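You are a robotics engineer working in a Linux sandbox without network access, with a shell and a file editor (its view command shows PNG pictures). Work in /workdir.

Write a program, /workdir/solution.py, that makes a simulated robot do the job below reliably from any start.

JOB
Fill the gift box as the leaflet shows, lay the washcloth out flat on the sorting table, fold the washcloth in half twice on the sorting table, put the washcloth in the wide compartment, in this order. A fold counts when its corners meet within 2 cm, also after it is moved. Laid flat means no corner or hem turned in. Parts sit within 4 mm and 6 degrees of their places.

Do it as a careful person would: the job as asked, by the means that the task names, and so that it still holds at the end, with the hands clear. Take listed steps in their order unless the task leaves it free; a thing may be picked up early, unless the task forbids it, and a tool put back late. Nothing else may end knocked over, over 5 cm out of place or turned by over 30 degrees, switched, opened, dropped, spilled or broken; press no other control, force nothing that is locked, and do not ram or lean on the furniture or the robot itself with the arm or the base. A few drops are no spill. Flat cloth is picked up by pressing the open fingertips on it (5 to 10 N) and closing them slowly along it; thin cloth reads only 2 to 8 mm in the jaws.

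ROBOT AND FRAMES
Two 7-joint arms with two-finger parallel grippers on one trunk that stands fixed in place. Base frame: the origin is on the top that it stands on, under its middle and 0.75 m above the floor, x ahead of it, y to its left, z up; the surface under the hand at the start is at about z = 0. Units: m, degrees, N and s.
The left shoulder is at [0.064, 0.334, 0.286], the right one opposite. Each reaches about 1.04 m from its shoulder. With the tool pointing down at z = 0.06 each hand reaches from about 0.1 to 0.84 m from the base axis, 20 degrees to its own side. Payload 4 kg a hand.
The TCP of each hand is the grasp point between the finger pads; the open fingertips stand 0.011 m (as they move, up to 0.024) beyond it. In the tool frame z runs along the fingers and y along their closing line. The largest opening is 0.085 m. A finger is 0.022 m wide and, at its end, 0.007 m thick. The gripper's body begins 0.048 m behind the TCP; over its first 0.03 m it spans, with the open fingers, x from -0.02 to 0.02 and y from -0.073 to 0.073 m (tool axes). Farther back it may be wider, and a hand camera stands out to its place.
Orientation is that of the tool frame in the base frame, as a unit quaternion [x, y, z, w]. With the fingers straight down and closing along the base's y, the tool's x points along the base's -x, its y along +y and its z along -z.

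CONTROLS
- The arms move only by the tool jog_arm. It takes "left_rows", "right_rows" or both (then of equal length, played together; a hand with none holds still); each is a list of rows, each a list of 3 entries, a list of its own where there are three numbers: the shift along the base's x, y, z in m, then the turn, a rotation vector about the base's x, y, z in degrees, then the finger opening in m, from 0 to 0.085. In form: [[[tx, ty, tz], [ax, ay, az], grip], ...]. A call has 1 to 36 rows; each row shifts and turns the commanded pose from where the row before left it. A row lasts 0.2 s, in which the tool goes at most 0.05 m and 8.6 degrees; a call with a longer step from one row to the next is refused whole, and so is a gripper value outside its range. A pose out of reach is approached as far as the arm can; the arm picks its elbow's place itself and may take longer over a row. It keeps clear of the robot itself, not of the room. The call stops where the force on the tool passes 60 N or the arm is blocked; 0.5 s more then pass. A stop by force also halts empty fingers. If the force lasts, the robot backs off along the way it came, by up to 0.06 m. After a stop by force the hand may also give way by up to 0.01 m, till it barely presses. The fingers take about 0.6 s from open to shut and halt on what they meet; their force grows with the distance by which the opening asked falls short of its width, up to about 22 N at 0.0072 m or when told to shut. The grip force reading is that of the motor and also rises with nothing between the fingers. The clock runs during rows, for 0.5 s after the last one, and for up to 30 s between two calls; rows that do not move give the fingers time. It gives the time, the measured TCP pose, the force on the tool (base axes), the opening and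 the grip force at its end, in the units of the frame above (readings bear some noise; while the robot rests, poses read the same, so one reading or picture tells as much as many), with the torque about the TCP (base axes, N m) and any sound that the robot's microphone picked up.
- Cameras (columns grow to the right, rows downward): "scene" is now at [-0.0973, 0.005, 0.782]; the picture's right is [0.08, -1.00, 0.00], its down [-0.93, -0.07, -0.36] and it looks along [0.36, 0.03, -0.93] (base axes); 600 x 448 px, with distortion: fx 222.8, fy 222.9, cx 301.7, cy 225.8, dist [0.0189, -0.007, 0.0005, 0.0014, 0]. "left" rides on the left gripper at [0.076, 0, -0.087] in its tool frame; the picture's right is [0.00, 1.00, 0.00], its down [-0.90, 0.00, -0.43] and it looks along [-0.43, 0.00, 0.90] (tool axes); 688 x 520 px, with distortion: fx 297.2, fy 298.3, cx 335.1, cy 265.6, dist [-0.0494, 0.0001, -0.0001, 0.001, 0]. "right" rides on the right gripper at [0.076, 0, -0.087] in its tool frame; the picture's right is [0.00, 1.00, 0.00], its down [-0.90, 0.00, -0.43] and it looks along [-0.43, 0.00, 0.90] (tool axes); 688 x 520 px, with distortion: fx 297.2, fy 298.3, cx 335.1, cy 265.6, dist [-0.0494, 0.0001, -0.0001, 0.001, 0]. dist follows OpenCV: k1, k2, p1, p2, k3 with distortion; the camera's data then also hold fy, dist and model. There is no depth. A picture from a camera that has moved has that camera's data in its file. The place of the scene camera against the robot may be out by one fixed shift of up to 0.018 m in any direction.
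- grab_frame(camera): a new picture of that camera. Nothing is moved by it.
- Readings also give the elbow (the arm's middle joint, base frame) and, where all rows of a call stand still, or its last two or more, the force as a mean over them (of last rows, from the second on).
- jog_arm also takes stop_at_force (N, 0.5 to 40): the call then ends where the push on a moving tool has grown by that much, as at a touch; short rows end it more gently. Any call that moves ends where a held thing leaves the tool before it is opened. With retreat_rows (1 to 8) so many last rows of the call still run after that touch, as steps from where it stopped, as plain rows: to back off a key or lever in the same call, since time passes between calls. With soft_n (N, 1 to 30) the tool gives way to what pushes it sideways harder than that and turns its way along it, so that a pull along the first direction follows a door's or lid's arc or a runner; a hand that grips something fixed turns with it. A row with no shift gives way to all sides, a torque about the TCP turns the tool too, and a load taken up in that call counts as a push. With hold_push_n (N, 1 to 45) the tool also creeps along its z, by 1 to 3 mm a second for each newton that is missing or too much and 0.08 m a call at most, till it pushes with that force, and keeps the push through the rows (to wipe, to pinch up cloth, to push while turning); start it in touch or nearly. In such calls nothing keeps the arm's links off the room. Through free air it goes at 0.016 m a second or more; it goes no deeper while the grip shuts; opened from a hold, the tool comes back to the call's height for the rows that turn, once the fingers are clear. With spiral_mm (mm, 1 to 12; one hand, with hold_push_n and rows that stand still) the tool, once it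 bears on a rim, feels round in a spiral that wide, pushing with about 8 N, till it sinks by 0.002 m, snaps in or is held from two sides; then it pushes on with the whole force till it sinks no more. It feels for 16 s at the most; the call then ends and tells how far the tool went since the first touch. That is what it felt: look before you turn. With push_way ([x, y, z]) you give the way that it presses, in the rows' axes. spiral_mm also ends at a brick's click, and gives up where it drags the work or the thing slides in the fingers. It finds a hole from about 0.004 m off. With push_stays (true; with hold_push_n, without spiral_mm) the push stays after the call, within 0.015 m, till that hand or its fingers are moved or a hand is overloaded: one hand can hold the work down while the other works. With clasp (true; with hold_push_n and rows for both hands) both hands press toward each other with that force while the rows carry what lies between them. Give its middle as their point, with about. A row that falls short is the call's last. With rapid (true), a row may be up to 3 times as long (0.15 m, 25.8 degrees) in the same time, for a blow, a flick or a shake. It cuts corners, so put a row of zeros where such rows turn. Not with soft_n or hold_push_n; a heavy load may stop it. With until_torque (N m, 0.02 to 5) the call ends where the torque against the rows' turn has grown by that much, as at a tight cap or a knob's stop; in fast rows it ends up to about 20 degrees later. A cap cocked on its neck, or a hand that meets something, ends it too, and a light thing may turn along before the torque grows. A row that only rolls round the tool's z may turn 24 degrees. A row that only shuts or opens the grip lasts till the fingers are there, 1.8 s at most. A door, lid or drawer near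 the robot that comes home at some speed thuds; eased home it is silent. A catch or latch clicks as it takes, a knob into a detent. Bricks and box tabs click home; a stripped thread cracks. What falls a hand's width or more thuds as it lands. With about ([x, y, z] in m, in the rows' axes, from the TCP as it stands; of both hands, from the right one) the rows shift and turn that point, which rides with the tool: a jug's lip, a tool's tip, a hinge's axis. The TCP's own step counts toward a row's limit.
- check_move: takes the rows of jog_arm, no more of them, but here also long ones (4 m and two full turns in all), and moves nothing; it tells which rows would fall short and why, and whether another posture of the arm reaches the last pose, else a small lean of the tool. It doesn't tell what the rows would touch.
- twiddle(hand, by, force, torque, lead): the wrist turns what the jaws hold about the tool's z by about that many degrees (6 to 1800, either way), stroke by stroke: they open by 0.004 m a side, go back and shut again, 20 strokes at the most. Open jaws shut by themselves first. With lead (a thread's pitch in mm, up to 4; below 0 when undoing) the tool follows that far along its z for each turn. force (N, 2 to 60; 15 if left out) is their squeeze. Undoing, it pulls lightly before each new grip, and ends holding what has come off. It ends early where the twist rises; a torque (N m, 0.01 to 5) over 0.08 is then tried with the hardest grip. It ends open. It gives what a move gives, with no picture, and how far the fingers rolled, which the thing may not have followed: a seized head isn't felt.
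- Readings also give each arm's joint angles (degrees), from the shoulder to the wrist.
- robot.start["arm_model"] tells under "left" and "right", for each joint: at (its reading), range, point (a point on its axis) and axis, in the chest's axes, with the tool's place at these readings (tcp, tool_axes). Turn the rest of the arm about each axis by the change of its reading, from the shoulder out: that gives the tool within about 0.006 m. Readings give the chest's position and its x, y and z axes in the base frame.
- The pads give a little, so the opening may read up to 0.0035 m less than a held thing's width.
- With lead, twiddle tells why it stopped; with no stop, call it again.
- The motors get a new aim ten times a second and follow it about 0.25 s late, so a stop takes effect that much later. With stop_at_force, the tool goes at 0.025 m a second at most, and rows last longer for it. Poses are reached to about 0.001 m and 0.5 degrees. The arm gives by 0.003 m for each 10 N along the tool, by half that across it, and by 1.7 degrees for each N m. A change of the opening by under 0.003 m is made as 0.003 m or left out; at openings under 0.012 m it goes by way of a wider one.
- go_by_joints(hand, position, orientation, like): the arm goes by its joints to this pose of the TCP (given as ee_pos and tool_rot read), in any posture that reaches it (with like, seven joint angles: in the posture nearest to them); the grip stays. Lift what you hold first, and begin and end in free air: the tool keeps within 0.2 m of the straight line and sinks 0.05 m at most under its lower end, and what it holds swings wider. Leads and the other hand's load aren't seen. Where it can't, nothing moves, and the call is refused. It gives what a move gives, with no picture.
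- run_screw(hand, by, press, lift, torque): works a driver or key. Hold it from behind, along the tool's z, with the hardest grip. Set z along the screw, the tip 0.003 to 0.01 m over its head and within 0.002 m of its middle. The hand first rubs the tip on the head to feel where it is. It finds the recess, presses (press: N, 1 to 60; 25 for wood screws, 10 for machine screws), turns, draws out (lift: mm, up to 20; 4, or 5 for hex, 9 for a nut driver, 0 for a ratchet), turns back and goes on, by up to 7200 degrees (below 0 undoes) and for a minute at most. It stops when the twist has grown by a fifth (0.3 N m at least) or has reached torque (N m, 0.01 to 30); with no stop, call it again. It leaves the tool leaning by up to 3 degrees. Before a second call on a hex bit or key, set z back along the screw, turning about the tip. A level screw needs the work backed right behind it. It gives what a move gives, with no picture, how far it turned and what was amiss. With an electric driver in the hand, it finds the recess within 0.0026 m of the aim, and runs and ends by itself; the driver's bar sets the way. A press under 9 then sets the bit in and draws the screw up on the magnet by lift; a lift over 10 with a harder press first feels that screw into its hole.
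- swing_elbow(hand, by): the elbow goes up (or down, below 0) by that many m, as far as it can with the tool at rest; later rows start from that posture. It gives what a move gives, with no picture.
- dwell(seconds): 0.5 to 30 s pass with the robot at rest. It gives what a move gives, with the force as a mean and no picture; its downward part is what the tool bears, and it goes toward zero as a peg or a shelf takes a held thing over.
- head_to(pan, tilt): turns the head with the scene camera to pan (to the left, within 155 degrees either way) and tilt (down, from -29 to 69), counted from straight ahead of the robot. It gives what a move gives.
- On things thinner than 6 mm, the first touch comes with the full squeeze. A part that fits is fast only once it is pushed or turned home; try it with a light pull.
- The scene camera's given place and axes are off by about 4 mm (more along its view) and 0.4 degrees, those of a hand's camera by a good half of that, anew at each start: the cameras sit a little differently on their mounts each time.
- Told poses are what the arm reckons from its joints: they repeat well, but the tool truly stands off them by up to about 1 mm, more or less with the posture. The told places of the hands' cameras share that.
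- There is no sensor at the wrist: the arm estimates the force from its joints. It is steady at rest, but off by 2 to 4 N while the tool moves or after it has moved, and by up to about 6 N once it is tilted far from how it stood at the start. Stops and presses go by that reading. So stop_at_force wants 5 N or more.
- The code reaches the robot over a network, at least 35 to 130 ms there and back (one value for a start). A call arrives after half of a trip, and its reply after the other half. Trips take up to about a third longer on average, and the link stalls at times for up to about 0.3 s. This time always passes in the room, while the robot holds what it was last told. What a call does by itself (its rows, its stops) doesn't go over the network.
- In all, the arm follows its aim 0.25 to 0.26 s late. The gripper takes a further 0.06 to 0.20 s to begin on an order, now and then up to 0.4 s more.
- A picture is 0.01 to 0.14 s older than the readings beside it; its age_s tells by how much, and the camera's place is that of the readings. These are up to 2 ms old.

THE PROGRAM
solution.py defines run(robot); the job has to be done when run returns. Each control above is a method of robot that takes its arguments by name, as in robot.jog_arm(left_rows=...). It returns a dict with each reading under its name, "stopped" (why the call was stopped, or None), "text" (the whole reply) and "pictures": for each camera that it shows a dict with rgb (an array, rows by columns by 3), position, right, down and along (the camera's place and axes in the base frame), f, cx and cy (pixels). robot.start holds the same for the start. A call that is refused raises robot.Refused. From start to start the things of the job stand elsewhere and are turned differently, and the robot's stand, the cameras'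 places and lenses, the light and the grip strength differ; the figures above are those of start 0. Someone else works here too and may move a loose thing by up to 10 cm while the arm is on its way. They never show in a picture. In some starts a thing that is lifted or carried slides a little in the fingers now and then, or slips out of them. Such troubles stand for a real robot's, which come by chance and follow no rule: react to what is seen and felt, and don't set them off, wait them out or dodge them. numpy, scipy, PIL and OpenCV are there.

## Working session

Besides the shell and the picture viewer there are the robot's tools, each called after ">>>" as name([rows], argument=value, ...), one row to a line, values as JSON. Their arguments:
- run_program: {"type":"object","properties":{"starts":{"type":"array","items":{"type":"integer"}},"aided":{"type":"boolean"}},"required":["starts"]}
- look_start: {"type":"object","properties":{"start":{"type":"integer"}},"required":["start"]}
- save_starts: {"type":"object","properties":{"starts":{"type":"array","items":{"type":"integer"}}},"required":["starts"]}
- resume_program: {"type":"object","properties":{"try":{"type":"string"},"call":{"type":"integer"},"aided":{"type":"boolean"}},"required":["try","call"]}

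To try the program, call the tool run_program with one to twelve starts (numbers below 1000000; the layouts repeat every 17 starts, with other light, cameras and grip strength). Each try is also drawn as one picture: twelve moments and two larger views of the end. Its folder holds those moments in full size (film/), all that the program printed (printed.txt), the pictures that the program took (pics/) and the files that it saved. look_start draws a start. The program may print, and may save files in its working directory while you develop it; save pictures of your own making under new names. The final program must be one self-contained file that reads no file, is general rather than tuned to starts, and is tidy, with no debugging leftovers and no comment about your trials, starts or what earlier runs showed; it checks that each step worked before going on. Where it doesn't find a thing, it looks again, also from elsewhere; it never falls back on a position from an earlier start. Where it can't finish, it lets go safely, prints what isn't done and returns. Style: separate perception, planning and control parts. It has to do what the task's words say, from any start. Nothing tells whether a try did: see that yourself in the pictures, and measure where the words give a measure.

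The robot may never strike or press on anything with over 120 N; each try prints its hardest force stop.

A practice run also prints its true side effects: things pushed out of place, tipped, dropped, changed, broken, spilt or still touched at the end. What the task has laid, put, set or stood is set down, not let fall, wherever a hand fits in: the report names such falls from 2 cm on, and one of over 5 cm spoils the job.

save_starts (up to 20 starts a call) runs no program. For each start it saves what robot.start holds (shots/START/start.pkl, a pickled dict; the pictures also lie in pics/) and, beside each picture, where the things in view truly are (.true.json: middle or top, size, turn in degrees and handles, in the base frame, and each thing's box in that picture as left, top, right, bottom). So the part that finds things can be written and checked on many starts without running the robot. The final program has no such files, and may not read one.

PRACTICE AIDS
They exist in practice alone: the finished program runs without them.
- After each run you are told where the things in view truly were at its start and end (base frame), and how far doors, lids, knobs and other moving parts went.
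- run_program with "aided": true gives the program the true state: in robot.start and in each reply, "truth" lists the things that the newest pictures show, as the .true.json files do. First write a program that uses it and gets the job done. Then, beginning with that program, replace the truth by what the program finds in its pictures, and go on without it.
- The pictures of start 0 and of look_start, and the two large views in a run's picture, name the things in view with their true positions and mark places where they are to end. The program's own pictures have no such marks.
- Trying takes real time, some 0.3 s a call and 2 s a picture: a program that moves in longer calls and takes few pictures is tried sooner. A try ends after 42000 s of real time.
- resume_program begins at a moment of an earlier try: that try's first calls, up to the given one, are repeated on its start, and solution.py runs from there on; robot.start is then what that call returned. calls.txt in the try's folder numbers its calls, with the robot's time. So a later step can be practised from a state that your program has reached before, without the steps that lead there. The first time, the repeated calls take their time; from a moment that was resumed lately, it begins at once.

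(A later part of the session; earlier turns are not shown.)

```bash
cd /workdir; cat src/j_room.py src/k_box_plan.py src/n_worker.py src/z_main.py
```

```text
# ======================================================================================
# Planning: room and reach
# ======================================================================================

PARKED = {"left": Pose(np.array([0.42, 0.12, 0.38]), 150.0, np.zeros(3), WIDE_OPEN),
          "right": Pose(np.array([0.25, -0.7, 0.28]), 135.0, np.zeros(3), WIDE_OPEN)}


@lru_cache
def hand_hull(opening):
    """Points on the outside of the gripper, its camera and the wrist, in the tool frame."""
    tip, half = finger_length(opening), opening / 2
    edge = np.array([[0.011, half + 0.007, tip], [0.011, half + 0.012, tip - 0.036],
                     [0.02, half + 0.029, tip - 0.041], [0.02, 0.063 + half / 4, -0.055],
                     [0.02, 0.063 + half / 4, -0.065], [0.03, 0.045, -0.085]])
    finger = np.concatenate([np.linspace(a, b, count, endpoint=False)
                             for a, b, count in zip(edge, edge[1:], (8, 4, 4, 2, 4))] + [edge[-1:]])
    fingers = [finger * [x, y, 1] for x in (-1, -0.33, 0.33, 1) for y in (-1, 1)]
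    blocks = [list(itertools.product(*sides)) for sides in (
        ((0.064, 0.098), (-0.016, 0.016), (-0.113, -0.08)),
        ((-0.056, -0.028), (-0.02, 0.02), (-0.117, -0.08)),
        ((0.078,), (-0.046, 0, 0.046), (-0.166, -0.14)))]
    wrist = [unit(angle) * POST_RADIUS + UP * z for angle in range(0, 360, 45)
             for z in np.arange(-0.31, -0.09, 0.035)]
    return np.concatenate(fingers + blocks + [wrist])


def block_distance(points, low, high):
    beyond = np.maximum(np.subtract(low, points), np.subtract(points, high))
    return np.linalg.norm(np.maximum(beyond, 0), axis=-1) + np.minimum(beyond.max(-1), 0)


def post_distance(points, foot, radius, height):
    aside = np.linalg.norm(points[..., :2] - np.asarray(foot)[:2], axis=-1) - radius
    return np.maximum(aside, points[..., 2] - height)


class Room:
    """What the hands and the cloth have to keep clear of."""

    def __init__(self):
        self.leaflet = None
        self.box = None
        self.jars = {}
        self.partitions = []

    def move_box(self, box):
        """The jars share the board with the box."""
        self.jars = {colour: lid.carried(self.box, box) for colour, lid in self.jars.items()}
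        self.box = box

    def note_packed(self, part):
        top = part.goal(self.box)
        if part.colour:
            self.jars[part.colour] = top
        else:
            ends = [top.at(side * part.length / 2, 0) for side in (-1, 1)]
            self.partitions.append(tuple(self.box.to_local(ends)))

    def over_box(self, point):
        return (abs(self.box.to_local(point)[:2]) < BOX_HALF).all()

    def among_jars(self, point):
        u, v, _ = self.box.to_local(point)
        return abs(u) < BOX_HALF[0] + 0.03 and -BOX_HALF[1] - 0.06 < v < DIVIDER

    @staticmethod
    def to_robot(points, reserve):
        mast = np.minimum(post_distance(points, (0, 0), POST_RADIUS, 0.06),
                          block_distance(points, (-0.1, -0.028, 0.05), (0.066, 0.028, 0.1)))
        pole = block_distance(points, (-0.12, -0.025, 0.1), (0.015, 0.025, 0.6))
        return np.minimum.reduce([mast, pole] + [
            post_distance(points, SHOULDER[hand], POST_RADIUS, 0.33) - reserve for hand in HANDS])

    def to_leaflet(self, points):
        u, v, z = np.moveaxis(self.leaflet.to_local(points), -1, 0)
        front = (z * LEAFLET_RIDGE - v * LEAFLET_HEIGHT) / math.hypot(LEAFLET_RIDGE, LEAFLET_HEIGHT)
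        faces = np.maximum.reduce([front, v - LEAFLET_DEPTH, z - LEAFLET_HEIGHT])
        side = abs(u) - LEAFLET_HALF_WIDTH
        return np.where((side > 0) & (faces > 0), np.hypot(side, faces), np.maximum(side, faces))

    def to_box(self, points):
        local = self.box.to_local(points)
        return np.minimum(
            block_distance(local, (*-BOX_HALF, -1), (*BOX_HALF, BOX_RIM)),
            block_distance(local, (*(-BOX_HALF - 0.012), -1), (*(BOX_HALF + 0.012), 0.02)))

    def to_walls(self, points):
        """Distance to the open box: its floor, its walls and the strips that are in it."""
        local = self.box.to_local(points)
        ends = [(start, end) for start, end, _ in box_walls()] + self.partitions
        return np.minimum.reduce([local[..., 2] - BOX_FLOOR] + [
            block_distance(local, np.minimum(start, end) - [0.002, 0.002, 1],
                           np.maximum(start, end) + [0.002, 0.002, 0]) for start, end in ends])

    def distance(self, points, reserve=0.0, inside=False):
        points = np.asarray(points)
        distances = [self.to_robot(points, reserve)]
        if self.leaflet:
            distances.append(self.to_leaflet(points))
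        if self.box:
            distances.append(self.to_walls(points) if inside else self.to_box(points))
        for lid in self.jars.values():
            local = lid.to_local(points)
            distances += [np.maximum(post_distance(local, (0, 0), radius, top), -JAR_HEIGHT - local[..., 2])
                          for radius, top in ((LID_RADIUS + 0.001, 0.0), (JAR_RADIUS, -0.016))]
        return np.minimum.reduce(distances)

    def clearance(self, *poses, inside=False):
        """Least room around the hand; the robot keeps a reserve of its own from its posts."""
        hulls = [pose.p + hand_hull(pose.grip) @ pose.rot.T for pose in poses]
        return self.distance(np.concatenate(hulls), 0.013, inside).min()


def in_reach(hand, pose):
    """Whether the arm, elbow up, can take the pose with the yaw as it is counted."""
    wrist = wrist_of(pose)
    if not 0.252 < math.dist(wrist, SHOULDER[hand]) < UPPER_ARM + FOREARM - 0.008:
        return False
    forearm = (wrist - highest_elbow(hand, pose)) / FOREARM
    bend = math.degrees(math.acos(np.clip(forearm @ pose.rot[:, 2], -1, 1)))
    return bend < 114 and 10 < pose.yaw - wrist_bearing(hand, pose) < 350


def leans(most, step=5):
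    """Level lean vectors up to `most` degrees, the smallest first."""
    return [np.zeros(3)] + [unit(way) * size for size in range(step, most + 1, step)
                            for way in range(0, 360, 30)]


def plan_pose(room, hand, tip, yaw, lean=(0, 0, 0), grips=(0.0,), margin=0.008, most=40):
    """The pose nearest to the wanted lean that has its fingertips at `tip`, or None."""
    for extra in leans(most):
        poses = [Pose.from_tip(tip, yaw, extra + lean, grip) for grip in grips]
        if in_reach(hand, poses[0]) and room.clearance(*poses) > margin:
            return poses[0]
    return None


def plan_view(room, hand, target, height, yaws):
    """An open hand whose camera is `height` above `target`, with it in the free part of the picture."""
    for extra in leans(30):
        for yaw in yaws:
            pose = Pose(np.zeros(3), yaw, extra, WIDE_OPEN)
            camera = pose.rot @ [CAMERA_OFFSET, 0, -CAMERA_HEIGHT]
            sight = pose.rot @ [-0.14, 0, 1]
            pose = wound(hand, pose.shifted(target - camera - sight * height))
            if in_reach(hand, pose) and room.clearance(pose) > 0.025:
                return pose
    raise Failed("no place to look from")


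def plan_route(room, start, goal, lowest=0.09):
    """Poses that lead from `start` to `goal` over whatever stands between."""
    def clear(a, b):
        return room.clearance(*(a.blend(b, share) for share in np.linspace(0, 1, 13)))

    need = min(0.025, room.clearance(start) - 0.003, room.clearance(goal) - 0.003)
    for height in np.arange(lowest, 0.4, 0.04):
        up = start.raised(max(0.0, height - start.p[2]))
        over = goal.raised(max(0.0, height - goal.p[2]))
        if clear(up, over) > need:
            break
    return [pose for pose, end in ((up, start), (over, goal)) if pose.p[2] > end.p[2]] + [goal]


# ======================================================================================
# Planning: the parts of the gift box
# ======================================================================================

CARRY_HEIGHT = 0.094

# Shifts along and across the hand's plane that are tried in turn where a part does not go in.
SEAT_OFFSETS = {
    LONG_STRIP: ((0, 0), (0, 0)),
    SHORT_STRIP: ((0, 0), (0, 0), (0, 0.001), (0, -0.001), (0.001, 0), (-0.001, 0), (0, 0.002), (0, -0.002)),
    0.0: ((0, 0), (0.004, 0), (-0.004, 0), (0, 0.003), (0, -0.003))}


@dataclass
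class Part:
    """A strip (with a length) or a jar (with a colour), and its place in the box's frame."""
    name: str
    place: tuple
    length: float = 0.0
    colour: str = ""

    @property
    def height(self):
        return JAR_HEIGHT if self.colour else STRIP_HEIGHT

    @property
    def width(self):
        return 2 * LID_RADIUS if self.colour else STRIP_THICKNESS

    def goal(self, box):
        """The frame on its top when it is in its place."""
        u, v, turn = self.place
        return Frame(box.at(u, v, BOX_FLOOR + self.height), box.yaw + turn)


def plan_parts(rows):
    """The parts in the order of the leaflet; `rows` are the colours that it shows."""
    inner = BOX_HALF - BOX_WALL
    u, v = (inner[0] + SLOT_OFFSET) / 2, (inner[1] + NARROW_MIDDLE) / 2 + 0.0007
    return ([Part("long strip", (0, NARROW_MIDDLE, 0), LONG_STRIP)]
            + [Part("short strip", (side * SLOT_OFFSET, NARROW_MIDDLE, 90), SHORT_STRIP)
               for side in (-1, 1)]
            + [Part(colour + " jar", (column * u, NARROW_MIDDLE + side * v, 0), colour=colour)
               for row, side in zip(rows, (1, -1)) for colour, column in zip(row, (-1, 0, 1))])


@dataclass
class Grasp:
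    """The right hand on a part: fingertips `along` its u and `depth` under its top, leant along u.

    The fingers come onto the part `wide` open.
    """
    along: float
    depth: float
    lean: float
    width: float
    wide: float = WIDE_OPEN

    def pose(self, frame, opening=0.0):
        local = Pose.from_tip((self.along, 0, -self.depth), 0.0, unit(0) * self.lean, self.width)
        return wound("right", Pose.from_rotation(frame.to_base(local.p), frame.axes.T @ local.rot,
                                                 0.0, opening))

    def as_taken(self, frame, pose):
        """The grasp that a hand at `pose` has on the part at `frame`."""
        tip, way = frame.to_local(pose.opened(self.width).tip), frame.axes @ pose.rot[:, 2]
        return replace(self, along=tip[0], depth=-tip[2], lean=math.degrees(math.atan2(way[0], -way[2])))

    @property
    def loose(self):
        """The opening with which the fingers let go of the part."""
        return max(0.013, self.width + 0.005)


def grasp_room(room, grasp, frame, opening):
    """Room around the hand on its way down onto `frame`; negative where it does not reach."""
    poses = [grasp.pose(frame, opening).raised(by) for by in (0, 0.03, 0.09)]
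    if not all(in_reach("right", pose) for pose in poses):
        return -1.0
    return room.clearance(*poses, inside=True)


def plan_grasp(room, part, seen, goal):
    """A grasp that fits at both ends, with the part's frames there turned to suit it."""
    turns = range(0, 360, 15 if part.colour else 180)
    alongs = (0.0,) if part.length != SHORT_STRIP else (-0.032, -0.026, -0.02, 0.02, 0.026, 0.032)
    options = []
    for lean, along, turn in itertools.product(range(-40, 41, 4), alongs, turns):
        depth = (0.024 if part.length == LONG_STRIP else 0.016) - 0.011 * abs(math.sin(math.radians(lean)))
        grasp, end = Grasp(along, depth, lean, part.width), goal.moved((0, 0, 0), turn)
        clear = grasp_room(room, grasp, end, grasp.loose)
        if clear > 0.001:
            options.append((abs(lean) + 300 * abs(along) - 2500 * min(clear, 0.008), grasp, end))
    options.sort(key=lambda option: option[0])
    for wide, (_, grasp, end) in itertools.product((0.01 + 1.2 * part.width, 0.007 + part.width), options[:60]):
        grasp = replace(grasp, wide=max(wide, grasp.loose))
        starts = [(min(grasp_room(room, grasp, start, grasp.wide), 0.012), start)
                  for start in (replace(seen, yaw=(end if part.colour else seen).yaw + turn)
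                                for turn in turns)]
        clear, start = max(starts, key=lambda pair: pair[0] - 1e-5 * abs(
            grasp.pose(pair[1]).yaw - grasp.pose(end).yaw))
        if clear > 0.003:
            print("  grasp", part.name, grasp, "yaws %.0f %.0f" % (grasp.pose(start).yaw, grasp.pose(end).yaw), "room %.4f %.4f" % (clear, grasp_room(room, grasp, end, grasp.loose))) #DBG
            return grasp, start, end
    raise Failed(f"no room to take the {part.name}")


def plan_carry(grasp, part, start, end):
    """Poses that lift the part, turn it upright and bring it over its place."""
    top = CARRY_HEIGHT + part.height
    first, last = grasp.pose(start), grasp.pose(end)
    turn = last.yaw - first.yaw
    over = [grasp.pose(Frame(at_height((1 - share) * start.origin + share * end.origin, top),
                             start.yaw + turned * turn))
            for share, turned in ((0.0, 0.0), (0.25, 0.5), (0.5, 1.0), (1.0, 1.0))]
    return [first.raised(0.02)] + over


def plan_entry(grasp, part, end):
    """Poses that bring the part's foot under the rim, and poses that go on from there.

    A strip has hardly any room at its ends. The long one dips in askew and is turned straight
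    between the walls; of a short one, one end is laid against its wall before the other follows.
    """
    rise = BOX_RIM - BOX_FLOOR
    if part.colour:
        return [grasp.pose(end).raised(rise + 0.004)], []
    if part.length == LONG_STRIP:
        poses = [grasp.pose(end.moved((0, 0, rise + z), turn)) for z, turn in ((0.004, 18), (-0.007, 18), (-0.007, 0))]
        return poses[:2], poses[2:]
    corner, pitch = np.array([-part.length / 2, 0, -part.height]), -math.degrees(0.008 / part.length)
    marks = [(0.003, 0.004, pitch), (0.003, -0.004, pitch), (-0.0008, -0.004, pitch),
             (-0.0008, -0.004, 0), (0.0, -0.0045, 0)]
    poses = [grasp.pose(end.moved(corner + [along, 0, rise + z], 0, pitch).moved(-corner))
             for along, z, pitch in marks]
    return poses[:2], poses[2:]


def plan_aside(pose, box, side):
    """From above a strip, a step toward the box's middle (1) or away from it (-1) to see its face."""
    across = unit(pose.yaw + 90)
    return pose.shifted(across * math.copysign(0.035, side * across @ (box.origin - pose.p)))


def plan_hover(room, lid, yaws):
    """An open hand above a jar, which its camera then sees at a slant."""
    for yaw in yaws:
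        pose = plan_pose(room, "right", lid + UP * 0.075, yaw, grips=(WIDE_OPEN,), most=10)
        if pose:
            return pose
    return plan_view(room, "right", lid, 0.18, yaws)


# ======================================================================================
# The job: getting to know the table
# ======================================================================================

class Worker:
    """What the steps of the job share: the arms, the room and the ways between places."""

    def __init__(self, arms, room):
        self.arms, self.room = arms, room

    def travel(self, hand, goal, step=0.045):
        """An arm that falls short gets a second go with its elbow raised."""
        with suppress(Stopped):
            return self.arms.go(hand, *plan_route(self.room, self.arms.pose(hand), goal), step=step)
        self.arms.raise_elbow(hand)
        self.arms.go(hand, *plan_route(self.room, self.arms.pose(hand), goal), step=step)

    def park(self, hand):
        arms = self.arms
        if span(arms.pose(hand).p, PARKED[hand].p) < 0.02:
            return
        try:
            self.travel(hand, PARKED[hand])
        except Stopped:
            if self.room.clearance(arms.pose(hand)) < 0.1 or arms.pose(hand).p[2] < 0.2:
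                raise
        arms.raise_elbow(hand)
        arms.unwind(hand, PARKED[hand])

    def look_from(self, hand, pose):
        self.travel(hand, pose)
        return self.arms.look(hand)

    def look_at(self, hand, target, height, yaws):
        """A picture of `target`; the fingers open to clear the view unless they hold something."""
        pose = plan_view(self.room, hand, np.asarray(target), height, yaws)
        return self.look_from(hand, pose.opened(0.0) if self.arms.grips_something(hand) else pose)

    def follow_box(self, view):
        """Measure the box again in a picture of the right hand: it stands on a loose board."""
        old = self.room.box
        fit = fit_box([view], old, least=18)
        print("  box", fit and (np.round((fit.frame.origin - old.origin) * 1e3, 1), "%.2f" % (fit.frame.yaw - old.yaw), fit.pieces)) #DBG
        if fit is None:
            target = old.at(0, 0, BOX_RIM)
            fit = spot_box(self.look_at("right", target, 0.35, [self.arms.pose("right").yaw]), target)
            if fit is None:
                raise Failed("the box is not in sight")
        self.room.move_box(fit.frame)

    def let_down(self):
        """Set down whatever the hands still hold right where they are, and raise them."""
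        for hand in HANDS:
            with suppress(Failed):
                pose = self.arms.pose(hand)
                if self.arms.grips_something(hand):
                    self.arms.probe({hand: pose.raised(-pose.tip[2])})
                    self.arms.set_grip(hand, min(self.arms.opening(hand) + 0.015, WIDE_OPEN))
                pose = self.arms.pose(hand)
                self.arms.go(hand, pose.raised(max(0.0, 0.2 - pose.p[2])))

    def find_leaflet(self):
        """Look from high above, ahead of the robot first and then to the sides."""
        for x, y in ((0.3, -0.13), (0.3, 0.05), (0.4, -0.25), (0.2, -0.1), (0.45, 0.1)):
            view = self.look_at("left", (x, y, 0), 0.5, (225, 180, 270))
            fit = spot_leaflet(view, (x, y))
            if fit:
                self.room.leaflet = fit.frame
                return
        raise Failed("the leaflet is not in sight")


class Survey(Worker):

    def rise(self):
        """Nothing is known of the table yet, so the hands first go straight up."""
        poses = {hand: self.arms.pose(hand) for hand in HANDS}
        with suppress(Stopped):
            self.arms.move({hand: [pose.raised(max(0.0, 0.36 - pose.p[2]))]
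                            for hand, pose in poses.items()})

    def find_box(self):
        """Measure the box; its rim and floor also tell how the right camera sits and tints."""
        for x, y in ((0.38, -0.5), (0.3, -0.35), (0.5, -0.35), (0.25, -0.6), (0.5, -0.6)):
            overview = self.look_at("right", (x, y, 0), 0.45, (45, 90, 135))
            fit = spot_box(overview, (x, y))
            if fit:
                self.room.box = box = fit.frame
                views = [self.look_at("right", box.at(0.02, -0.05, BOX_RIM), height, [box.yaw + turn])
                         for height, turn in ((0.2, 90), (0.17, 180), (0.2, 270))]
                fit = fit_box([overview] + views, box, mount_free=True)
            if fit:
                self.room.box, self.arms.mount["right"] = fit.frame, fit.mount
                self.arms.cast["right"] = white_of(views[0], fit.frame)
                print("box", ab(fit.frame.origin), fit.frame.yaw, fit.agreement, fit.mount) #DBG
                return
        raise Failed("the gift box is not in sight")

    def adjust_left_camera(self):
        box = self.room.box
        view = self.look_at("left", box.at(0, 0.03, BOX_RIM), 0.24, [box.yaw + 180, box.yaw + 270])
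        fit = fit_box([view], box, NO_PLAY, mount_free=True)
        if fit:
            self.arms.mount["left"] = fit.mount
        self.arms.cast["left"] = white_of(view, box)

    def read_leaflet(self):
        for u, height in ((0.1, 0.27), (0.13, 0.23), (-0.1, 0.27), (0.0, 0.33)):
            leaflet = self.room.leaflet
            view = self.look_at("left", leaflet.at(u, 0, 0.04), height, [leaflet.yaw + 270])
            rows = read_plan(view, leaflet)
            if rows:
                return rows
            self.find_leaflet()
        raise Failed("the leaflet's plan could not be read")

    def explore(self, look_at_parts):
        """Find everything on the table; returns the rows of jars that the leaflet shows."""
        for tries_left in (2, 1, 0):
            try:
                self.rise()
                self.find_leaflet()
                self.park("left")
                self.find_box()
                look_at_parts()
                self.adjust_left_camera()
                return self.read_leaflet()
            except Failed as trouble:
                if not tries_left:
                    raise
                print("Looking around once more:", trouble)


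# ======================================================================================
# The whole job
# ======================================================================================

def run(robot):
    arms, room = Arms(robot), Room()
    survey, box, cloth = Survey(arms, room), BoxWork(arms, room), ClothWork(arms, room)
    left_to_do = ["fill the gift box", "lay the washcloth flat, fold it twice and put it in the box"]
    try:
        box.fill(plan_parts(survey.explore(box.look_around)))
        del left_to_do[0]
        print("BOX DONE", arms.reading["t"]) #DBG
        cloth.pack()
        print("Done: the box is filled and the folded washcloth lies in its wide compartment.")
    except Exception as trouble:
        import traceback; print(traceback.format_exc()[-900:]) #DBG
        print(f"Not done: {'; '.join(left_to_do)} ({trouble}).")
    survey.let_down()
    print("end", arms.reading["t"]) #DBG
```

```bash
cd /workdir; cat src/p_cloth_job.py
```

```text
# ======================================================================================
# The job: the washcloth
# ======================================================================================

class ClothWork(Worker):

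    def check_held(self, *hands):
        if not all(map(self.arms.grips_something, hands)):
            raise Failed("the cloth slipped out of the fingers")

    def survey(self, hand, target, height=0.38, z=0.004, yaws=(45, 225, 135, 90, 180, 270)):
        """The cloth's whole outline, looked for at `target` first and then elsewhere."""
        for attempt in range(4):
            pose = plan_view(self.room, hand, at_height(target, 0), height, yaws)
            outline = find_cloth(self.look_from(hand, pose), self.room, z)
            log_outline(self.arms, hand, outline) #DBG
            if outline is not None and (outline.whole or attempt > 1):
                return outline
            if outline is None:
                outline = find_cloth(self.arms.look("scene"), self.room)
            if outline is not None:
                target = outline.centre
            height, yaws = height + 0.03, yaws[1:] + yaws[:1]
        raise Failed("the washcloth is not in sight")

    def gets_at(self, hand, pinch):
        return self.arms.can_follow({hand: [pinch.pose(pinch.opening, z) for z in (0.1, 0.0)]})

    def pinch(self, hand, pinch, corner=True, z=0.004):
        """Take the rim; a last look from close above corrects the aim at a corner."""
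        above = pinch.pose(pinch.opening, pinch.height + 0.053)
        outline = find_cloth(self.look_from(hand, above), self.room, z)
        log_outline(self.arms, hand, outline) #DBG
        if outline is None or min(span(p, pinch.point) for p in outline.points) > 0.02:
            raise Failed("the cloth is no longer where it was seen")
        seen = outline.corner_near(pinch.point, 0.015) if corner else None
        return self.gather(hand, replace(pinch, point=seen.point) if seen else pinch)

    def gather(self, hand, pinch):
        """Press the open fingers on the cloth and close them along it."""
        arms = self.arms
        for slant in (0, 6):
            pinch = replace(pinch, lean=pinch.lean + unit(pinch.inward) * slant)
            arms.go(hand, pinch.pose(pinch.opening, pinch.height))
            if not arms.probe({hand: pinch.pose(pinch.opening, -0.008)}):
                raise Failed("the fingers did not meet the table")
            z = arms.pose(hand).tip[2] #DBG
            openings = [*np.linspace(pinch.opening, 0.38 * pinch.opening, 4), 0.0, 0.0]
            arms.press(hand, [pinch.pose(opening) for opening in openings], force=8.0)
            print("  pinched", hand, "z %.4f" % z, "op", arms.opening(hand), "gf", arms.reading[hand + "_grip_force"], "lean", np.round(pinch.lean), true_gap(arms.pose(hand).tip)) #DBG
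            if arms.grips_something(hand):
                return pinch
            arms.go(hand, arms.pose(hand).raised(0.015))
        raise Failed("the fingers did not catch the cloth")

    def let_go(self, *hands, opening=0.025):
        """Open the hands where they are and lift them off."""
        poses = {hand: self.arms.pose(hand).opened(opening) for hand in hands}
        with suppress(Stopped):
            self.arms.move({hand: [pose, pose, pose.raised(max(0.0, 0.1 - pose.p[2]))]
                            for hand, pose in poses.items()})

    def give_up_hold(self):
        """Lower what the hands still hold onto the table, as far as they can, and let go."""
        paths = {}
        for hand in filter(self.arms.grips_something, HANDS):
            pose = self.arms.pose(hand)
            tip = self.spread.at(SIDE[hand] * 0.085, 0.03, 0.04)
            low = plan_pose(self.room, hand, tip, pose.yaw, grips=(0.025,))
            if low is not None and pose.p[2] > 0.08:
                low = low.opened(0.0)
                paths[hand] = [low.raised(pose.p[2] - low.p[2]), low]
        with suppress(Stopped):
            if paths:
                self.arms.move(paths, step=0.03)
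        for hand in HANDS:
            self.let_go(hand)

    def first_pinch(self, outline, tried):
        """A pinch for the left hand at the most corner-like place of a crumpled cloth."""
        def promise(corner):
            return (min(corner.flaw, 2.5) - 15 * span(corner.point, outline.centre)
                    + 3 * sum(span(corner.point, point) < 0.02 for point in tried))

        places = [(corner.point, corner.inward) for corner in sorted(outline.corners, key=promise)]
        for index in range(0, len(outline.points), 15):
            middle, way = outline.line(index, -0.015, 0.015)
            places.append((middle, bearing(way) + 90))
        for point, inward in places:
            pinch = plan_pinch(self.room, "left", point, inward, lambda pinch: 0 < pinch.yaw < 200)
            if pinch and self.gets_at("left", pinch):
                tried.append(point)
                return pinch
        raise Failed("the cloth lies where no hand gets at it")

    def outline_at(self, hand, target, height, yaws):
        pose = plan_view(self.room, hand, at_height(target, 0), height, yaws)
        outline = find_cloth(self.look_from(hand, pose), self.room)
        log_outline(self.arms, hand, outline) #DBG
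        if outline is None or not outline.corners:
            raise Failed("no corner of the cloth is in sight")
        return outline

    def trail(self, pinch):
        """Hang the cloth from the left hand and draw it out; returns its outline and far end."""
        arms, way = self.arms, self.lane[1]
        self.park("right")
        self.pinch("left", pinch)
        poses = plan_trail(self.room, self.lane)
        start = arms.pose("left")
        lift = start.blend(poses[0], 0.4)
        arms.go("left", start.raised(0.04), lift.raised(0.3 - lift.p[2]), poses[0], step=0.035)
        arms.wait(0.6)
        arms.go("left", *poses[1:], step=0.03)
        self.check_held("left")
        held = arms.pose("left").tip
        outline = self.outline_at("right", held + unit(way) * 0.28, 0.25, [way + 90, way + 270])
        end = max(outline.corners, key=lambda corner: span(corner.point, held) - 0.01 * corner.flaw)
        print(" trail length %.3f" % span(end.point, held), "held", true_gap(held), "end", true_gap(end.point), "flaw %.1f" % end.flaw) #DBG
        return outline, end

    def take_corner_and_flank(self, pinch):
        """End with a corner in the left hand and the rim near the opposite one in the right.

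        What hangs lowest is always a corner, and from a corner the cloth trails longest.
        """
        for attempt in range(5):
            outline, end = self.trail(pinch)
            held = self.arms.pose("left").tip
            if span(end.point, held) > (0.3 if attempt else 0.33):
                for pinch in plan_flank_pinches(self.room, outline, end, held):
                    if self.gets_at("right", pinch):
                        return self.pinch("right", pinch, corner=False)
            self.park("right")
            self.let_go("left")
            pinch = plan_pinch(self.room, "left", end.point, end.inward,
                               lambda pinch: 0 < pinch.yaw < 200)
            if pinch is None:
                break
        raise Failed("no corner came free")

    def draw_out_hem(self, pinch):
        """Get both ends of a hem into the hands; returns the yaws that may leave it untwisted."""
        arms, spread = self.arms, self.spread
        pinch = self.take_corner_and_flank(pinch)
        paths = plan_drape(self.room, spread, max(pinch.yaw + spread.yaw - self.lane[1], 65))
        self.lift({hand: paths[hand][:2] for hand in HANDS})
        arms.move({hand: paths[hand][2:] for hand in HANDS}, step=0.025)
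        self.let_go("right")
        self.check_held("left")
        held = arms.pose("left").tip
        outline = self.outline_at("right", spread.at(0.015, 0.05), 0.22, [spread.yaw + 180])
        for corner in sorted(outline.corners, key=lambda corner: 0.015 * corner.flaw
                             - spread.to_local(corner.point)[1]):
            length = span(corner.point, held)
            print("   apex", ab(corner.point), "len %.3f ang %.0f flaw %.1f" % (length, corner.angle, corner.flaw), true_gap(corner.point)) #DBG
            if corner.flaw < 2 and 0.18 < length < CLOTH_SIDE + 0.01 and spread.to_local(corner.point)[1] > 0:
                plan = plan_hem_pinch(self.room, "right", corner, held, spread)
                if plan:
                    self.pinch("right", plan[0])
                    return [{"left": spread.yaw + turn, "right": plan[1]} for turn in (0, 180)]
        raise Failed("no side corner landed in the open")

    def take_free_hem(self, outline):
        """Take both ends of a hem that lies open on the leaflet's side, if there is one."""
        for right, left in free_hems(outline):
            if abs(wrap(bearing(right.point - left.point) - self.spread.yaw)) > 50:
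                continue
            plans = {"left": plan_hem_pinch(self.room, "left", left, right.point, self.spread),
                     "right": plan_hem_pinch(self.room, "right", right, left.point, self.spread)}
            if all(plans.values()):
                for hand, (pinch, _) in plans.items():
                    self.pinch(hand, pinch)
                squares = {hand: square for hand, (_, square) in plans.items()}
                self.lift({hand: [pose] for hand, pose in plan_stretch(self.spread, squares, SLACK_HEM).items()})
                return squares, span(left.point, right.point) - CLOTH_SIDE + HEM_IN_HAND
        return None

    def lift(self, paths):
        """Raise the cloth in both hands onto `paths` without pulling it taut on the way."""
        ways = {}
        for hand, path in paths.items():
            part_way = self.arms.pose(hand).blend(path[0], 0.3)
            ways[hand] = [part_way.raised(0.15 - part_way.p[2])] + path
        self.arms.carry(ways, step=0.03)
        self.check_held(*HANDS)

    def feel_hem(self, choices):
        """The yaws at which the hem is longest, as a twist shortens it, and its length."""
        arms, felt = self.arms, []

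        def slack(squares):
            return {hand: [pose] for hand, pose in plan_stretch(self.spread, squares, SLACK_HEM).items()}

        self.lift(slack(choices[0]))
        for squares in choices:
            arms.move(slack(squares))
            met = arms.probe(plan_stretch(self.spread, squares, HEM_IN_HAND + 0.008), 6.0, step=0.0015)
            self.check_held(*HANDS)
            felt.append((arms.tips_apart() - 0.004 * len(felt), squares))
            print(" felt %.4f" % arms.tips_apart(), squares, met) #DBG
            arms.move(slack(squares))
            if not met:
                break
        length, squares = max(felt, key=lambda pair: pair[0])
        if length < HEM_IN_HAND - 0.03:
            raise Failed("the hands do not hold the ends of one hem")
        arms.move(slack(squares))
        return squares, length

    def lay_flat(self, squares, length):
        paths = plan_lay(self.room, self.spread, squares, min(length - 0.005, HEM_IN_HAND))
        self.arms.carry({hand: paths[hand][:2] for hand in HANDS}, step=0.025)
        self.arms.wait(0.6)
        self.arms.move({hand: paths[hand][2:] for hand in HANDS}, step=0.022)
        self.check_held(*HANDS)
        self.let_go(*HANDS)

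    def make_room(self):
        self.park("right")
        self.find_leaflet()
        poses = plan_nudge(self.room)
        if poses:
            self.travel("left", poses[0])
            self.arms.go("left", poses[1], poses[1].blend(poses[0], 0.4).raised(0.03), step=0.012)
            self.find_leaflet()
        self.lane, self.spread = plan_lane(self.room), plan_spread(self.room)
        self.strip = plan_strip(self.room, self.spread)
        print("lane", ab(self.lane[0]), self.lane[1], "spread", ab(self.spread.origin), self.spread.yaw + 45) #DBG

    def flatten(self):
        """Returns the flat cloth's frame and the pinches at its far corners."""
        tried, relaid, shifted = [], False, False
        for _ in range(30):
            try:
                self.park("right")
                outline = self.survey("left", self.spread.origin)
                print("survey t", self.arms.reading["t"], "area %.2f" % (outline.area / CLOTH_SIDE ** 2), "flat", flat_corners(outline) is not None, true_cloth()) #DBG
                if self.room.over_box(outline.centre):
                    self.fetch(outline)
                    continue
                flat = flat_corners(outline) is not None
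                plan = flat and plan_far_pinches(self.room, outline, self.spread.yaw)
                if plan:
                    return plan
                shifted = flat and not shifted
                if shifted:
                    self.slide(plan_shift(self.room, outline, self.spread))
                    continue
                hem = None if relaid else self.take_free_hem(outline)
                relaid = hem is not None
                self.lay_flat(*(hem or self.feel_hem(self.draw_out_hem(self.first_pinch(outline, tried)))))
            except Failed as trouble:
                print("Flattening starts over:", trouble)
                self.give_up_hold()
        raise Failed("the washcloth did not come to lie flat")

    def corner_below(self, cameras, expected, within, flaw, z=0.004):
        """The outline and its corner near `expected`, seen by a hand that holds the cloth up."""
        for camera in cameras:
            outline = find_cloth(self.arms.look(camera), self.room, z)
            log_outline(self.arms, camera, outline) #DBG
            corner = outline and outline.corner_near(expected, within, flaw)
            if corner:
                print("   lower", camera, ab(corner.point - expected), true_gap(corner.point)) #DBG
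                return outline, corner
        raise Failed("the corner to fold onto is not in sight")

    def approach(self, landings):
        self.arms.move({hand: landing.approach(self.room, hand) for hand, landing in landings.items()},
                       step=0.02)
        self.check_held(*landings)

    def release(self, landings):
        paths = {hand: landing.release(self.room, hand) for hand, landing in landings.items()}
        print("   land", {h: (ab(p[0].tip), np.round(ab(p[0].lean)[:2]).tolist()) for h, p in paths.items()}) #DBG
        self.arms.move({hand: path[:1] for hand, path in paths.items()}, step=0.012)
        with suppress(Stopped):
            self.arms.move({hand: path[1:] for hand, path in paths.items()})

    def fold_first(self, cloth, plans):
        """Both hands take the far hem, draw the cloth away from the robot and fold it toward it."""
        note_order(cloth) #DBG
        strip = self.strip
        for hand, (pinch, _) in plans.items():
            self.pinch(hand, pinch)
        squares = {hand: square for hand, (_, square) in plans.items()}
        self.arms.move(plan_draw_back(self.room, cloth, strip, squares), step=0.02)
        self.check_held(*HANDS)
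        lower = {hand: self.corner_below((hand, OTHER[hand]), strip.at(side * CLOTH_SIDE / 2, 0),
                                         0.06, 2)[1].point for hand, side in SIDE.items()}
        self.approach(first_fold_landings(lower, strip))
        for hand in HANDS:
            with suppress(Failed):
                lower[hand] = self.corner_below((hand,), lower[hand], 0.02, 1)[1].point
        self.release(first_fold_landings(lower, strip))

    def slide(self, poses):
        """Shift the cloth over the table under the left hand's open fingers."""
        self.travel("left", poses[0].raised(0.03))
        if not self.arms.probe({"left": poses[0].raised(-0.005)}):
            raise Failed("the fingers did not meet the table")
        self.arms.press("left", poses, force=6.0)
        self.let_go("left", opening=poses[0].grip)

    def fold_second(self):
        """The left hand takes the end near the box, draws the cloth on and folds it back."""
        for _ in range(3):
            outline = self.check_fold(self.strip.at(0, 0.065), ONE_FOLD, (0.286, 0.145))
            strip, far = far_end(outline, self.strip.yaw)
            plan = plan_second_fold(self.room, far, strip.yaw)
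            if plan:
                break
            self.slide(plan_slide(self.room, strip, far))
        else:
            raise Failed("the cloth stays too near the box")
        self.pinch("left", plan[0], corner=False)
        self.arms.go("left", *plan[1], step=0.02)
        self.check_held("left")
        outline, corner = self.corner_below(("left",), strip.at(-0.036, CLOTH_SIDE / 4), 0.05, 2, ONE_FOLD)
        landings = {"left": second_fold_landing(outline.along(corner, END_FROM_FOLD + 0.005), strip.yaw)}
        self.approach(landings)
        self.release(landings)

    def check_fold(self, target, z, most):
        """The folded cloth's outline. Corners that miss each other make it longer or wider."""
        self.park("right")
        outline = self.survey("left", target, 0.26, z)
        _, sides = cloth_frame(outline, self.strip.yaw)
        print("  FOLD rect", np.round(sides, 4), "area %.4f" % outline.area, gaps()) #DBG
        if (sides > most).any() or outline.area < 0.73 * np.prod(most):
            raise Failed("the corners do not meet")
        return outline

    def view_compartment(self):
        box = self.room.box
        view = self.look_at("right", box.at(0, WIDE_MIDDLE), 0.25, [box.yaw + turn for turn in (90, 180, 270)])
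        self.follow_box(view)
        return view

    def pad_in_box(self):
        """The pad's outline in the wide compartment; one that is not square has come apart."""
        box = self.room.box
        outline = find_cloth(self.view_compartment(), self.room, BOX_FLOOR + 0.014)
        log_outline(self.arms, "right", outline) #DBG
        if outline is None or not self.room.over_box(outline.centre):
            raise Failed("the cloth is not in the wide compartment")
        sides = cloth_frame(outline, box.yaw)[1]
        print("  INBOX", gaps(), np.round(self.room.box.to_local(true_corners()).mean(0), 3).tolist(), np.round(corner_stack(outline, self.room.box), 3), np.round(sides, 3), "area %.4f" % outline.area) #DBG
        if sides.min() < 0.122 or sides.max() > 0.163:
            raise Failed("the folds have come apart")
        return outline

    def stow(self, outline):
        arms = self.arms
        self.park("left")
        self.view_compartment()
        pinch, poses, release = plan_stow(self.room, *cloth_frame(outline, self.strip.yaw + 90))
        self.pinch("right", pinch, corner=False, z=TWO_FOLDS)
        arms.go("right", *poses[:3], step=0.02)
        self.check_held("right")
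        arms.go("right", *poses[3:6], step=0.02)
        arms.go("right", *poses[6:], step=0.012)
        self.check_held("right")
        arms.go("right", *release)

    def tuck(self):
        """The walls bring the corners together again that have drawn apart on the way."""
        stack = corner_stack(self.pad_in_box(), self.room.box)
        (above, down, home, off), pat = plan_tuck(self.room, stack)
        self.travel("right", above)
        self.arms.go("right", down, step=0.012)
        self.arms.go("right", home, home, step=0.006)
        self.arms.go("right", off, step=0.012)
        self.arms.go("right", pat[0], *pat, step=0.012)
        self.pad_in_box()

    def fetch(self, outline):
        """Take a cloth that has not come to lie as it should out of the box again."""
        pinch, poses = plan_fetch(self.room, outline.centre, self.spread)
        self.park("left")
        self.travel("right", pinch.pose(pinch.opening, 0.1))
        self.gather("right", pinch)
        self.arms.go("right", *poses, step=0.03)
        self.let_go("right")

    def pack(self):
        self.make_room()
        for _ in range(6):
            cloth, plans = self.flatten()
            try:
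                self.fold_first(cloth, plans)
                self.fold_second()
                self.stow(self.check_fold(self.strip.at(0.035, 0.065), TWO_FOLDS, (0.15, 0.145)))
                return self.tuck()
            except Failed as trouble:
                print("Folding starts over:", trouble)
                self.give_up_hold()
        raise Failed("the washcloth is not folded and packed")
```

```bash
cd /workdir; cat src/h_cloth_seen.py src/y_debug.py; cat tmp/head.py
```

```text
# ======================================================================================
# Perception: the washcloth
# ======================================================================================

PINK = 0.26
END_FROM_FOLD = 0.066
# Heights at which the rim of the folded cloth shows.
ONE_FOLD, TWO_FOLDS = 0.011, 0.02


@dataclass
class Corner:
    """A convex corner of the cloth's outline."""
    point: np.ndarray
    inward: float
    angle: float
    blunt: float
    index: int

    @property
    def flaw(self):
        """0 for a crisp right angle, 1 and more for what is unlike the corner of a hem."""
        return max(abs(self.angle - 88) / 20, self.blunt / 0.006)


class Outline:
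    """The cloth's rim on the table: evenly spaced points, anticlockwise."""

    SPACING = 0.002

    def __init__(self, points, seen):
        lengths = np.r_[0, np.cumsum(np.linalg.norm(np.diff(points, axis=0), axis=1))]
        along = np.arange(0, lengths[-1], self.SPACING)
        self.points = np.column_stack([np.interp(along, lengths, points[:, k]) for k in range(3)])
        self.seen = np.interp(along, lengths, seen.astype(float)) > 0.99
        moments = cv2.moments(self.points[:, :2].astype(np.float32) * 1000)
        self.area = moments["m00"] / 1e6
        self.centre = np.array([moments["m10"], moments["m01"], 0]) / moments["m00"] / 1000

    @property
    def whole(self):
        return self.seen.mean() > 0.97

    def stretch(self, index, start, end):
        """Indices of the points from `start` to `end` metres along the rim from `index`."""
        steps = np.arange(round(start / self.SPACING), round(end / self.SPACING) + 1)
        return (index + steps) % len(self.points)

    def line(self, index, start, end):
        """Middle and direction of the rim over a stretch."""
        points = self.points[self.stretch(index, start, end)]
        way = np.linalg.svd(points - points.mean(0))[2][0]
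        return points.mean(0), way * np.sign(way @ (points[-1] - points[0]))

    def along(self, corner, length):
        """The point on the rim that is `length` metres, anticlockwise, from a corner."""
        middle, way = self.line(corner.index, length - 0.025, length + 0.025)
        return middle + way * (length - (middle - corner.point) @ way)

    @cached_property
    def corners(self):
        reach = round(0.016 / self.SPACING)
        back = self.points - np.roll(self.points, reach, 0)
        ahead = np.roll(self.points, -reach, 0) - self.points
        turn = np.degrees(np.arctan2(np.cross(back, ahead)[:, 2], (back * ahead).sum(1)))
        peaks = (turn > 35) & (turn == ndimage.maximum_filter1d(turn, 2 * reach + 1, mode="wrap"))
        found = []
        for index in np.flatnonzero(peaks):
            if not self.seen[self.stretch(index, -0.012, 0.012)].all():
                continue
            (a, into), (b, out) = self.line(index, -0.03, -0.005), self.line(index, 0.005, 0.03)
            angle = 180 - wrap(bearing(out) - bearing(into)) % 360
            if not 15 < angle < 150:
                continue
            apex = crossing(a, into, b, out)
            inward = out - into
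            near = self.points[self.stretch(index, -0.012, 0.012)]
            blunt = max(0.0, ((near - apex) @ unit(bearing(inward))).min())
            point = apex + unit(bearing(inward)) * max(0.0, blunt - 0.0015)
            found.append(Corner(point, bearing(inward), angle, blunt, int(index)))
        return found

    def corner_near(self, point, within, flaw=math.inf):
        near = [corner for corner in self.corners
                if span(corner.point, point) < within and corner.flaw < flaw]
        return min(near, key=lambda corner: span(corner.point, point), default=None)

    def rectangle(self):
        """Frame and sides of the tightest rectangle around the rim."""
        centre, sides, yaw = cv2.minAreaRect(self.points[:, :2].astype(np.float32) * 1000)
        return Frame(at_height(centre, 0) / 1000, yaw), np.array(sides) / 1000


def find_cloth(view, room, z=0.004):
    """Outline of the largest pink patch that is not among the jars, or None."""
    free = view.past_fingers & (cv2.blur(view.rgb.max(2), (3, 3)) > 0.22 * np.median(view.rgb))
    pink = (view.magenta > PINK) & (view.log_rgb[..., 0] > view.log_rgb[..., 2] - 0.05)
    mask = cv2.morphologyEx((pink & free).astype(np.uint8), cv2.MORPH_OPEN, np.ones((2, 2)))
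    mask = np.roll(mask, (-1, -1), (0, 1)) | mask & pink
    open_view = cv2.erode(free.astype(np.uint8), np.ones((7, 7)), borderValue=0)
    best = None
    for contour in cv2.findContours(mask, cv2.RETR_EXTERNAL, cv2.CHAIN_APPROX_NONE)[0]:
        pixels = contour[::-1 if cv2.contourArea(contour, True) > 0 else 1, 0]
        if cv2.contourArea(contour) < 150 or (view.rays(pixels)[:, 2] > -0.2).any():
            continue
        smooth = ndimage.gaussian_filter1d(pixels.astype(float), 1.0, axis=0, mode="wrap")
        outline = Outline(view.on_level(smooth, z), open_view[pixels[:, 1], pixels[:, 0]] > 0)
        if (outline.area > 0.0012 and not room.among_jars(outline.centre)
                and (best is None or outline.area > best.area)):
            best = outline
    return best


def flat_corners(outline):
    """The four corners, anticlockwise, if the outline is that of the whole cloth lying flat."""
    corners = sorted((corner for corner in outline.corners if corner.flaw < 1.3),
                     key=lambda corner: -span(corner.point, outline.centre))[:4]
    corners.sort(key=lambda corner: corner.index)
    if len(corners) < 4 or outline.area < 0.93 * CLOTH_SIDE ** 2:
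        return None
    sides = [span(a.point, b.point) for a, b in zip(corners, corners[1:] + corners[:1])]
    return corners if min(sides) > CLOTH_SIDE - 0.018 else None


def cloth_frame(outline, near_yaw):
    """Frame and sides of the rectangle around the cloth, with its u near `near_yaw`."""
    frame, sides = outline.rectangle()
    yaw = near_yaw + wrap(frame.yaw - near_yaw, 90)
    return Frame(frame.origin, yaw), sides if abs(wrap(yaw - frame.yaw, 180)) < 45 else sides[::-1]


def far_end(outline, near_yaw):
    """Frame of a cloth folded once, and the middle of its end that faces the box.

    Both are measured from the fold, whose corners are crisp even where the layers are not flush.
    """
    frame, sides = cloth_frame(outline, near_yaw)
    corners = [outline.corner_near(frame.to_base([*(sides * [side, 1] / 2), 0]), 0.03) for side in (-1, 1)]
    if None in corners:
        raise Failed("the folded cloth has no square corners")
    return (Frame(frame.origin, bearing(corners[1].point - corners[0].point)),
            outline.along(corners[1], -END_FROM_FOLD))


def corner_stack(outline, box):
    """Where the four corners of the pad lie in the box: away from the divider, toward the robot."""
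    local = box.to_local(outline.points)[:, :2] * (1, -1)
    near = np.linalg.norm(local - local[local.sum(1).argmin()], axis=1) < 0.035
    return (local[near].min(0) + (0.009, 0.005)) * (1, -1)


def free_hems(outline):
    """Pairs of crisp corners, in anticlockwise order, with a whole straight hem between them."""
    crisp = [corner for corner in outline.corners if corner.flaw < 1]
    pairs = []
    for a, b in zip(crisp, crisp[1:] + crisp[:1]):
        length = span(a.point, b.point)
        along_rim = (b.index - a.index) % len(outline.points) * outline.SPACING
        if abs(length - CLOTH_SIDE) < 0.025 and along_rim < 1.12 * length:
            pairs.append((a, b))
    return pairs


import pickle, os
DBG = dict(n=0, truth={}, verbose=False)
S2 = math.sqrt(.5)
import builtins
def print(*a):
    if os.path.exists('/workdir/src') and os.getcwd() == '/workdir': return builtins.print(*a)
    with open('log.txt', 'a') as f: builtins.print('[%d]' % DBG['n'], *a, file=f)
def ab(p): return np.round([S2 * (p[0] - p[1]), S2 * (p[0] + p[1]), p[2]], 3).tolist()
def P(a, b, z=0.0): return np.array([S2 * (a + b), S2 * (b - a), z])
def note_truth(reading):
    seen = {}
    for t in reading.get('truth') or []: seen.setdefault(t['name'], []).append(t)
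    DBG['truth'].update(seen)
def log_picture(arms, camera, reply):
    DBG['n'] += 1; note_truth(reply); DBG['pic'] = reply['pictures'][camera]
    p = dict(reply['pictures'][camera]); rgb = p.pop('rgb')
    cv2.imwrite('v%03d.png' % DBG['n'], rgb[:, :, ::-1])
    pickle.dump(dict(p, truth=reply.get('truth'), camera=camera, mount=arms.mount[camera], cast=arms.cast[camera], t=arms.reading['t']), open('v%03d.pkl' % DBG['n'], 'wb'))
def log_jog(arms, steps, trouble):
    if DBG['verbose'] or (trouble and 'force on' not in trouble and 'grown' not in trouble):
        for h in steps:
            q = arms.pose(h)
            print('   jog', h, 't', arms.reading['t'], ab(q.p), 'goal', ab(steps[h][-1].p), 'yaw %.0f/%.0f' % (q.yaw, steps[h][-1].yaw), 'F', arms.force(h), 'op', arms.opening(h), (trouble or '')[:110])
        if trouble and 'short' in trouble: print('    ', [l[:250] for l in arms.reading['text'].split('\n') if 'reach' in l])
def true_corners():
    t = DBG['truth'].get('washcloth')
    return np.array(t[0]['own_corners']) if t else None
def true_gap(p):
    C = true_corners()
    if C is None: return ''
    d = np.linalg.norm((C - p)[:, :2], axis=1); return 'c%d:%.0fmm' % (d.argmin(), d.min() * 1000)
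def true_cloth():
    t = DBG['truth'].get('washcloth')
    return ('open %.2f top %.3f' % (t[0]['lies_open'], t[0]['top_z']), [ab(c) for c in t[0]['own_corners']]) if t else ''
def fold_report():
    t = DBG['truth']['washcloth'][0]; C = np.array([ab(c) for c in t['own_corners']])
    D = np.linalg.norm(C[:, None] - C[None], axis=2); H = np.linalg.norm((C[:, None] - C[None])[..., :2], axis=2); near = D < 0.1
    return 'gap3d %.3f xy %.3f top %.3f' % (D[near].max(), H[near].max(), t['top_z']), C.tolist()
def gaps():
    r, C = fold_report(); C = np.array(C); C = C[np.argsort(C[:, 2])]
    if np.ptp(C[:, 0]) > 0.15 and (C[:, 0] < C[:, 0].mean()).sum() == 2:
        W, E = C[C[:, 0] < C[:, 0].mean()], C[C[:, 0] > C[:, 0].mean()]
        return r + ' W %s E %s' % tuple((np.r_[X[1, :2] - X[0, :2], X[1, 2]] * 1000).round().astype(int).tolist() for X in (W, E))
    C = np.array(fold_report()[1]); k = DBG.get('order') or [0, 1, 2, 3]
    return r + ' ' + str(((C[k] - [*C[k[0], :2], 0]) * 1000).round().astype(int).tolist())
def note_order(cloth):
    L = cloth.to_local(true_corners()); DBG['order'] = [int(np.argmax(L[:, :2] @ d)) for d in ((-1, -1), (-1, 1), (1, 1), (1, -1))]
def log_outline(arms, hand, outline):
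    v = View(DBG['pic']); im = cv2.convertScaleAbs(v.rgb[:, :, ::-1].copy(), alpha=1.3)
    if outline is not None:
        for c in outline.corners:
            q = tuple(v.project(c.point).astype(int).tolist()); cv2.circle(im, q, 6, (0, 255, 255), 1); cv2.putText(im, '%.0f' % c.angle, (q[0] + 6, q[1]), 0, 0.45, (0, 255, 255), 1)
    if true_corners() is not None:
        for c in true_corners(): cv2.circle(im, tuple(v.project(c).astype(int).tolist()), 2, (0, 255, 0), -1)
    cv2.imwrite('o%03d.jpg' % DBG['n'], im)
def true_leaflet(room):
    L = DBG['truth']['gift leaflet'][0]; room.leaflet = Frame(at_height(L['centre'], 0) - unit(L['yaw'] + 90) * 0.0965, L['yaw'])
def true_room(robot):
    room = Room(); note_truth(robot.start); T = DBG['truth']
    if 'gift box' not in T: T['gift box'] = [dict(centre=[0.327, -0.419, 0], yaw=-45)]
    L = T['gift leaflet'][0]; room.leaflet = Frame(at_height(L['centre'], 0) - unit(L['yaw'] + 90) * 0.0965, L['yaw'])
    B = T['gift box'][0]; room.box = Frame(at_height(B['centre'], 0), B['yaw'])
    return room


def true_part(part, frame):
    ts = DBG['truth'].get(part.name)
    if not ts: return ''
    c = frame.at(0, 0, -part.height / 2); t = min(ts, key=lambda t: math.dist(t['centre'], c)); d = (np.array(t['centre']) - c) * 1e3
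    return '%s y%.1f t%s/%.1f@%.0f' % (np.round([S2 * (d[0] - d[1]), S2 * (d[0] + d[1]), d[2]], 1).tolist(), 0 if part.colour else wrap(t['yaw'] - frame.yaw, 180), t.get('tilt'), frame.tilt, bearing(frame.lean) + 45)
def true_in_hand(part, grasp, frame, arms):
    now = arms.pose('right'); nom = grasp.pose(frame); R = now.rot @ nom.rot.T
    up = R @ frame.axes[2]
    f = Frame(now.p + R @ (frame.origin - nom.p), bearing(R @ frame.axes[0]), unit(bearing(up)) * math.degrees(math.acos(min(1, up[2]))))
    pickle.dump((part.name, part.length, part.colour, f.origin, f.yaw, f.lean, grasp.along), open('h%03d.pkl' % DBG['n'], 'wb'))
    return true_part(part, f) + ' op %.4f' % arms.opening('right')




def setup113(robot):
    arms, room = Arms(robot), Room()
    arms.mount["left"] = np.array([1.23e-03, 6.4e-04, 4.4e-05, -2.57e-03, -3.73e-03, 9.99e-03])
    arms.mount["right"] = np.array([0.00389, -0.00154, -0.00395, -0.00251, -0.00958, 0.01088])
    room.box = Frame(np.array([0.327, -0.419, 0]), -45)
    room.leaflet = Frame(np.array([0.394, -0.023, 0]) - unit(49) * 0.0965, -41)
    w = ClothWork(arms, room); w.make_room()
    return arms, room, w

def stereo(w, target, yaw):
    base = plan_view(w.room, "left", target, 0.17, [yaw])
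    for shift in ((0, 0), (0.035, 0), (-0.035, 0), (0, 0.03)):
        w.look_from("left", base.shifted(P(*shift)))
    print("stereo", ab(target), fold_report())


def variant(V):
    n = int(open('/workdir/tmp/count').read()); open('/workdir/tmp/count', 'w').write(str(n + 1)); print(V[n]); return V[n]



def setup_from(robot, run, upto=10 ** 6):
    import glob
    arms, room, T = Arms(robot), Room(), {}
    for f in sorted(glob.glob('/workdir/runs/%s/v*.pkl' % run))[:upto]:
        p = pickle.load(open(f, 'rb'))
        arms.mount[p['camera']], arms.cast[p['camera']] = p['mount'], p['cast']
        for t in p['truth'] or []: T[t['name']] = t
    L, B = T['gift leaflet'], T['gift box']
    room.leaflet = Frame(at_height(L['centre'], 0) - unit(L['yaw'] + 90) * 0.0965, L['yaw'])
    room.box = Frame(at_height(B['centre'], 0), B['yaw'])
    w = ClothWork(arms, room)
    w.lane, w.spread = plan_lane(room), plan_spread(room); w.strip = plan_strip(room, w.spread)
    return arms, room, w

def order_by_height():
    C = true_corners(); b, t = int(C[:, 2].argmin()), int(C[:, 2].argmax())
    if (t - b) % 4 == 1: DBG['order'] = [b, (b - 1) % 4, (b + 2) % 4, t]
    elif (t - b) % 4 == 3: DBG['order'] = [b, (b + 1) % 4, (b + 2) % 4, t]
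    else: print("order?", C.tolist())
```

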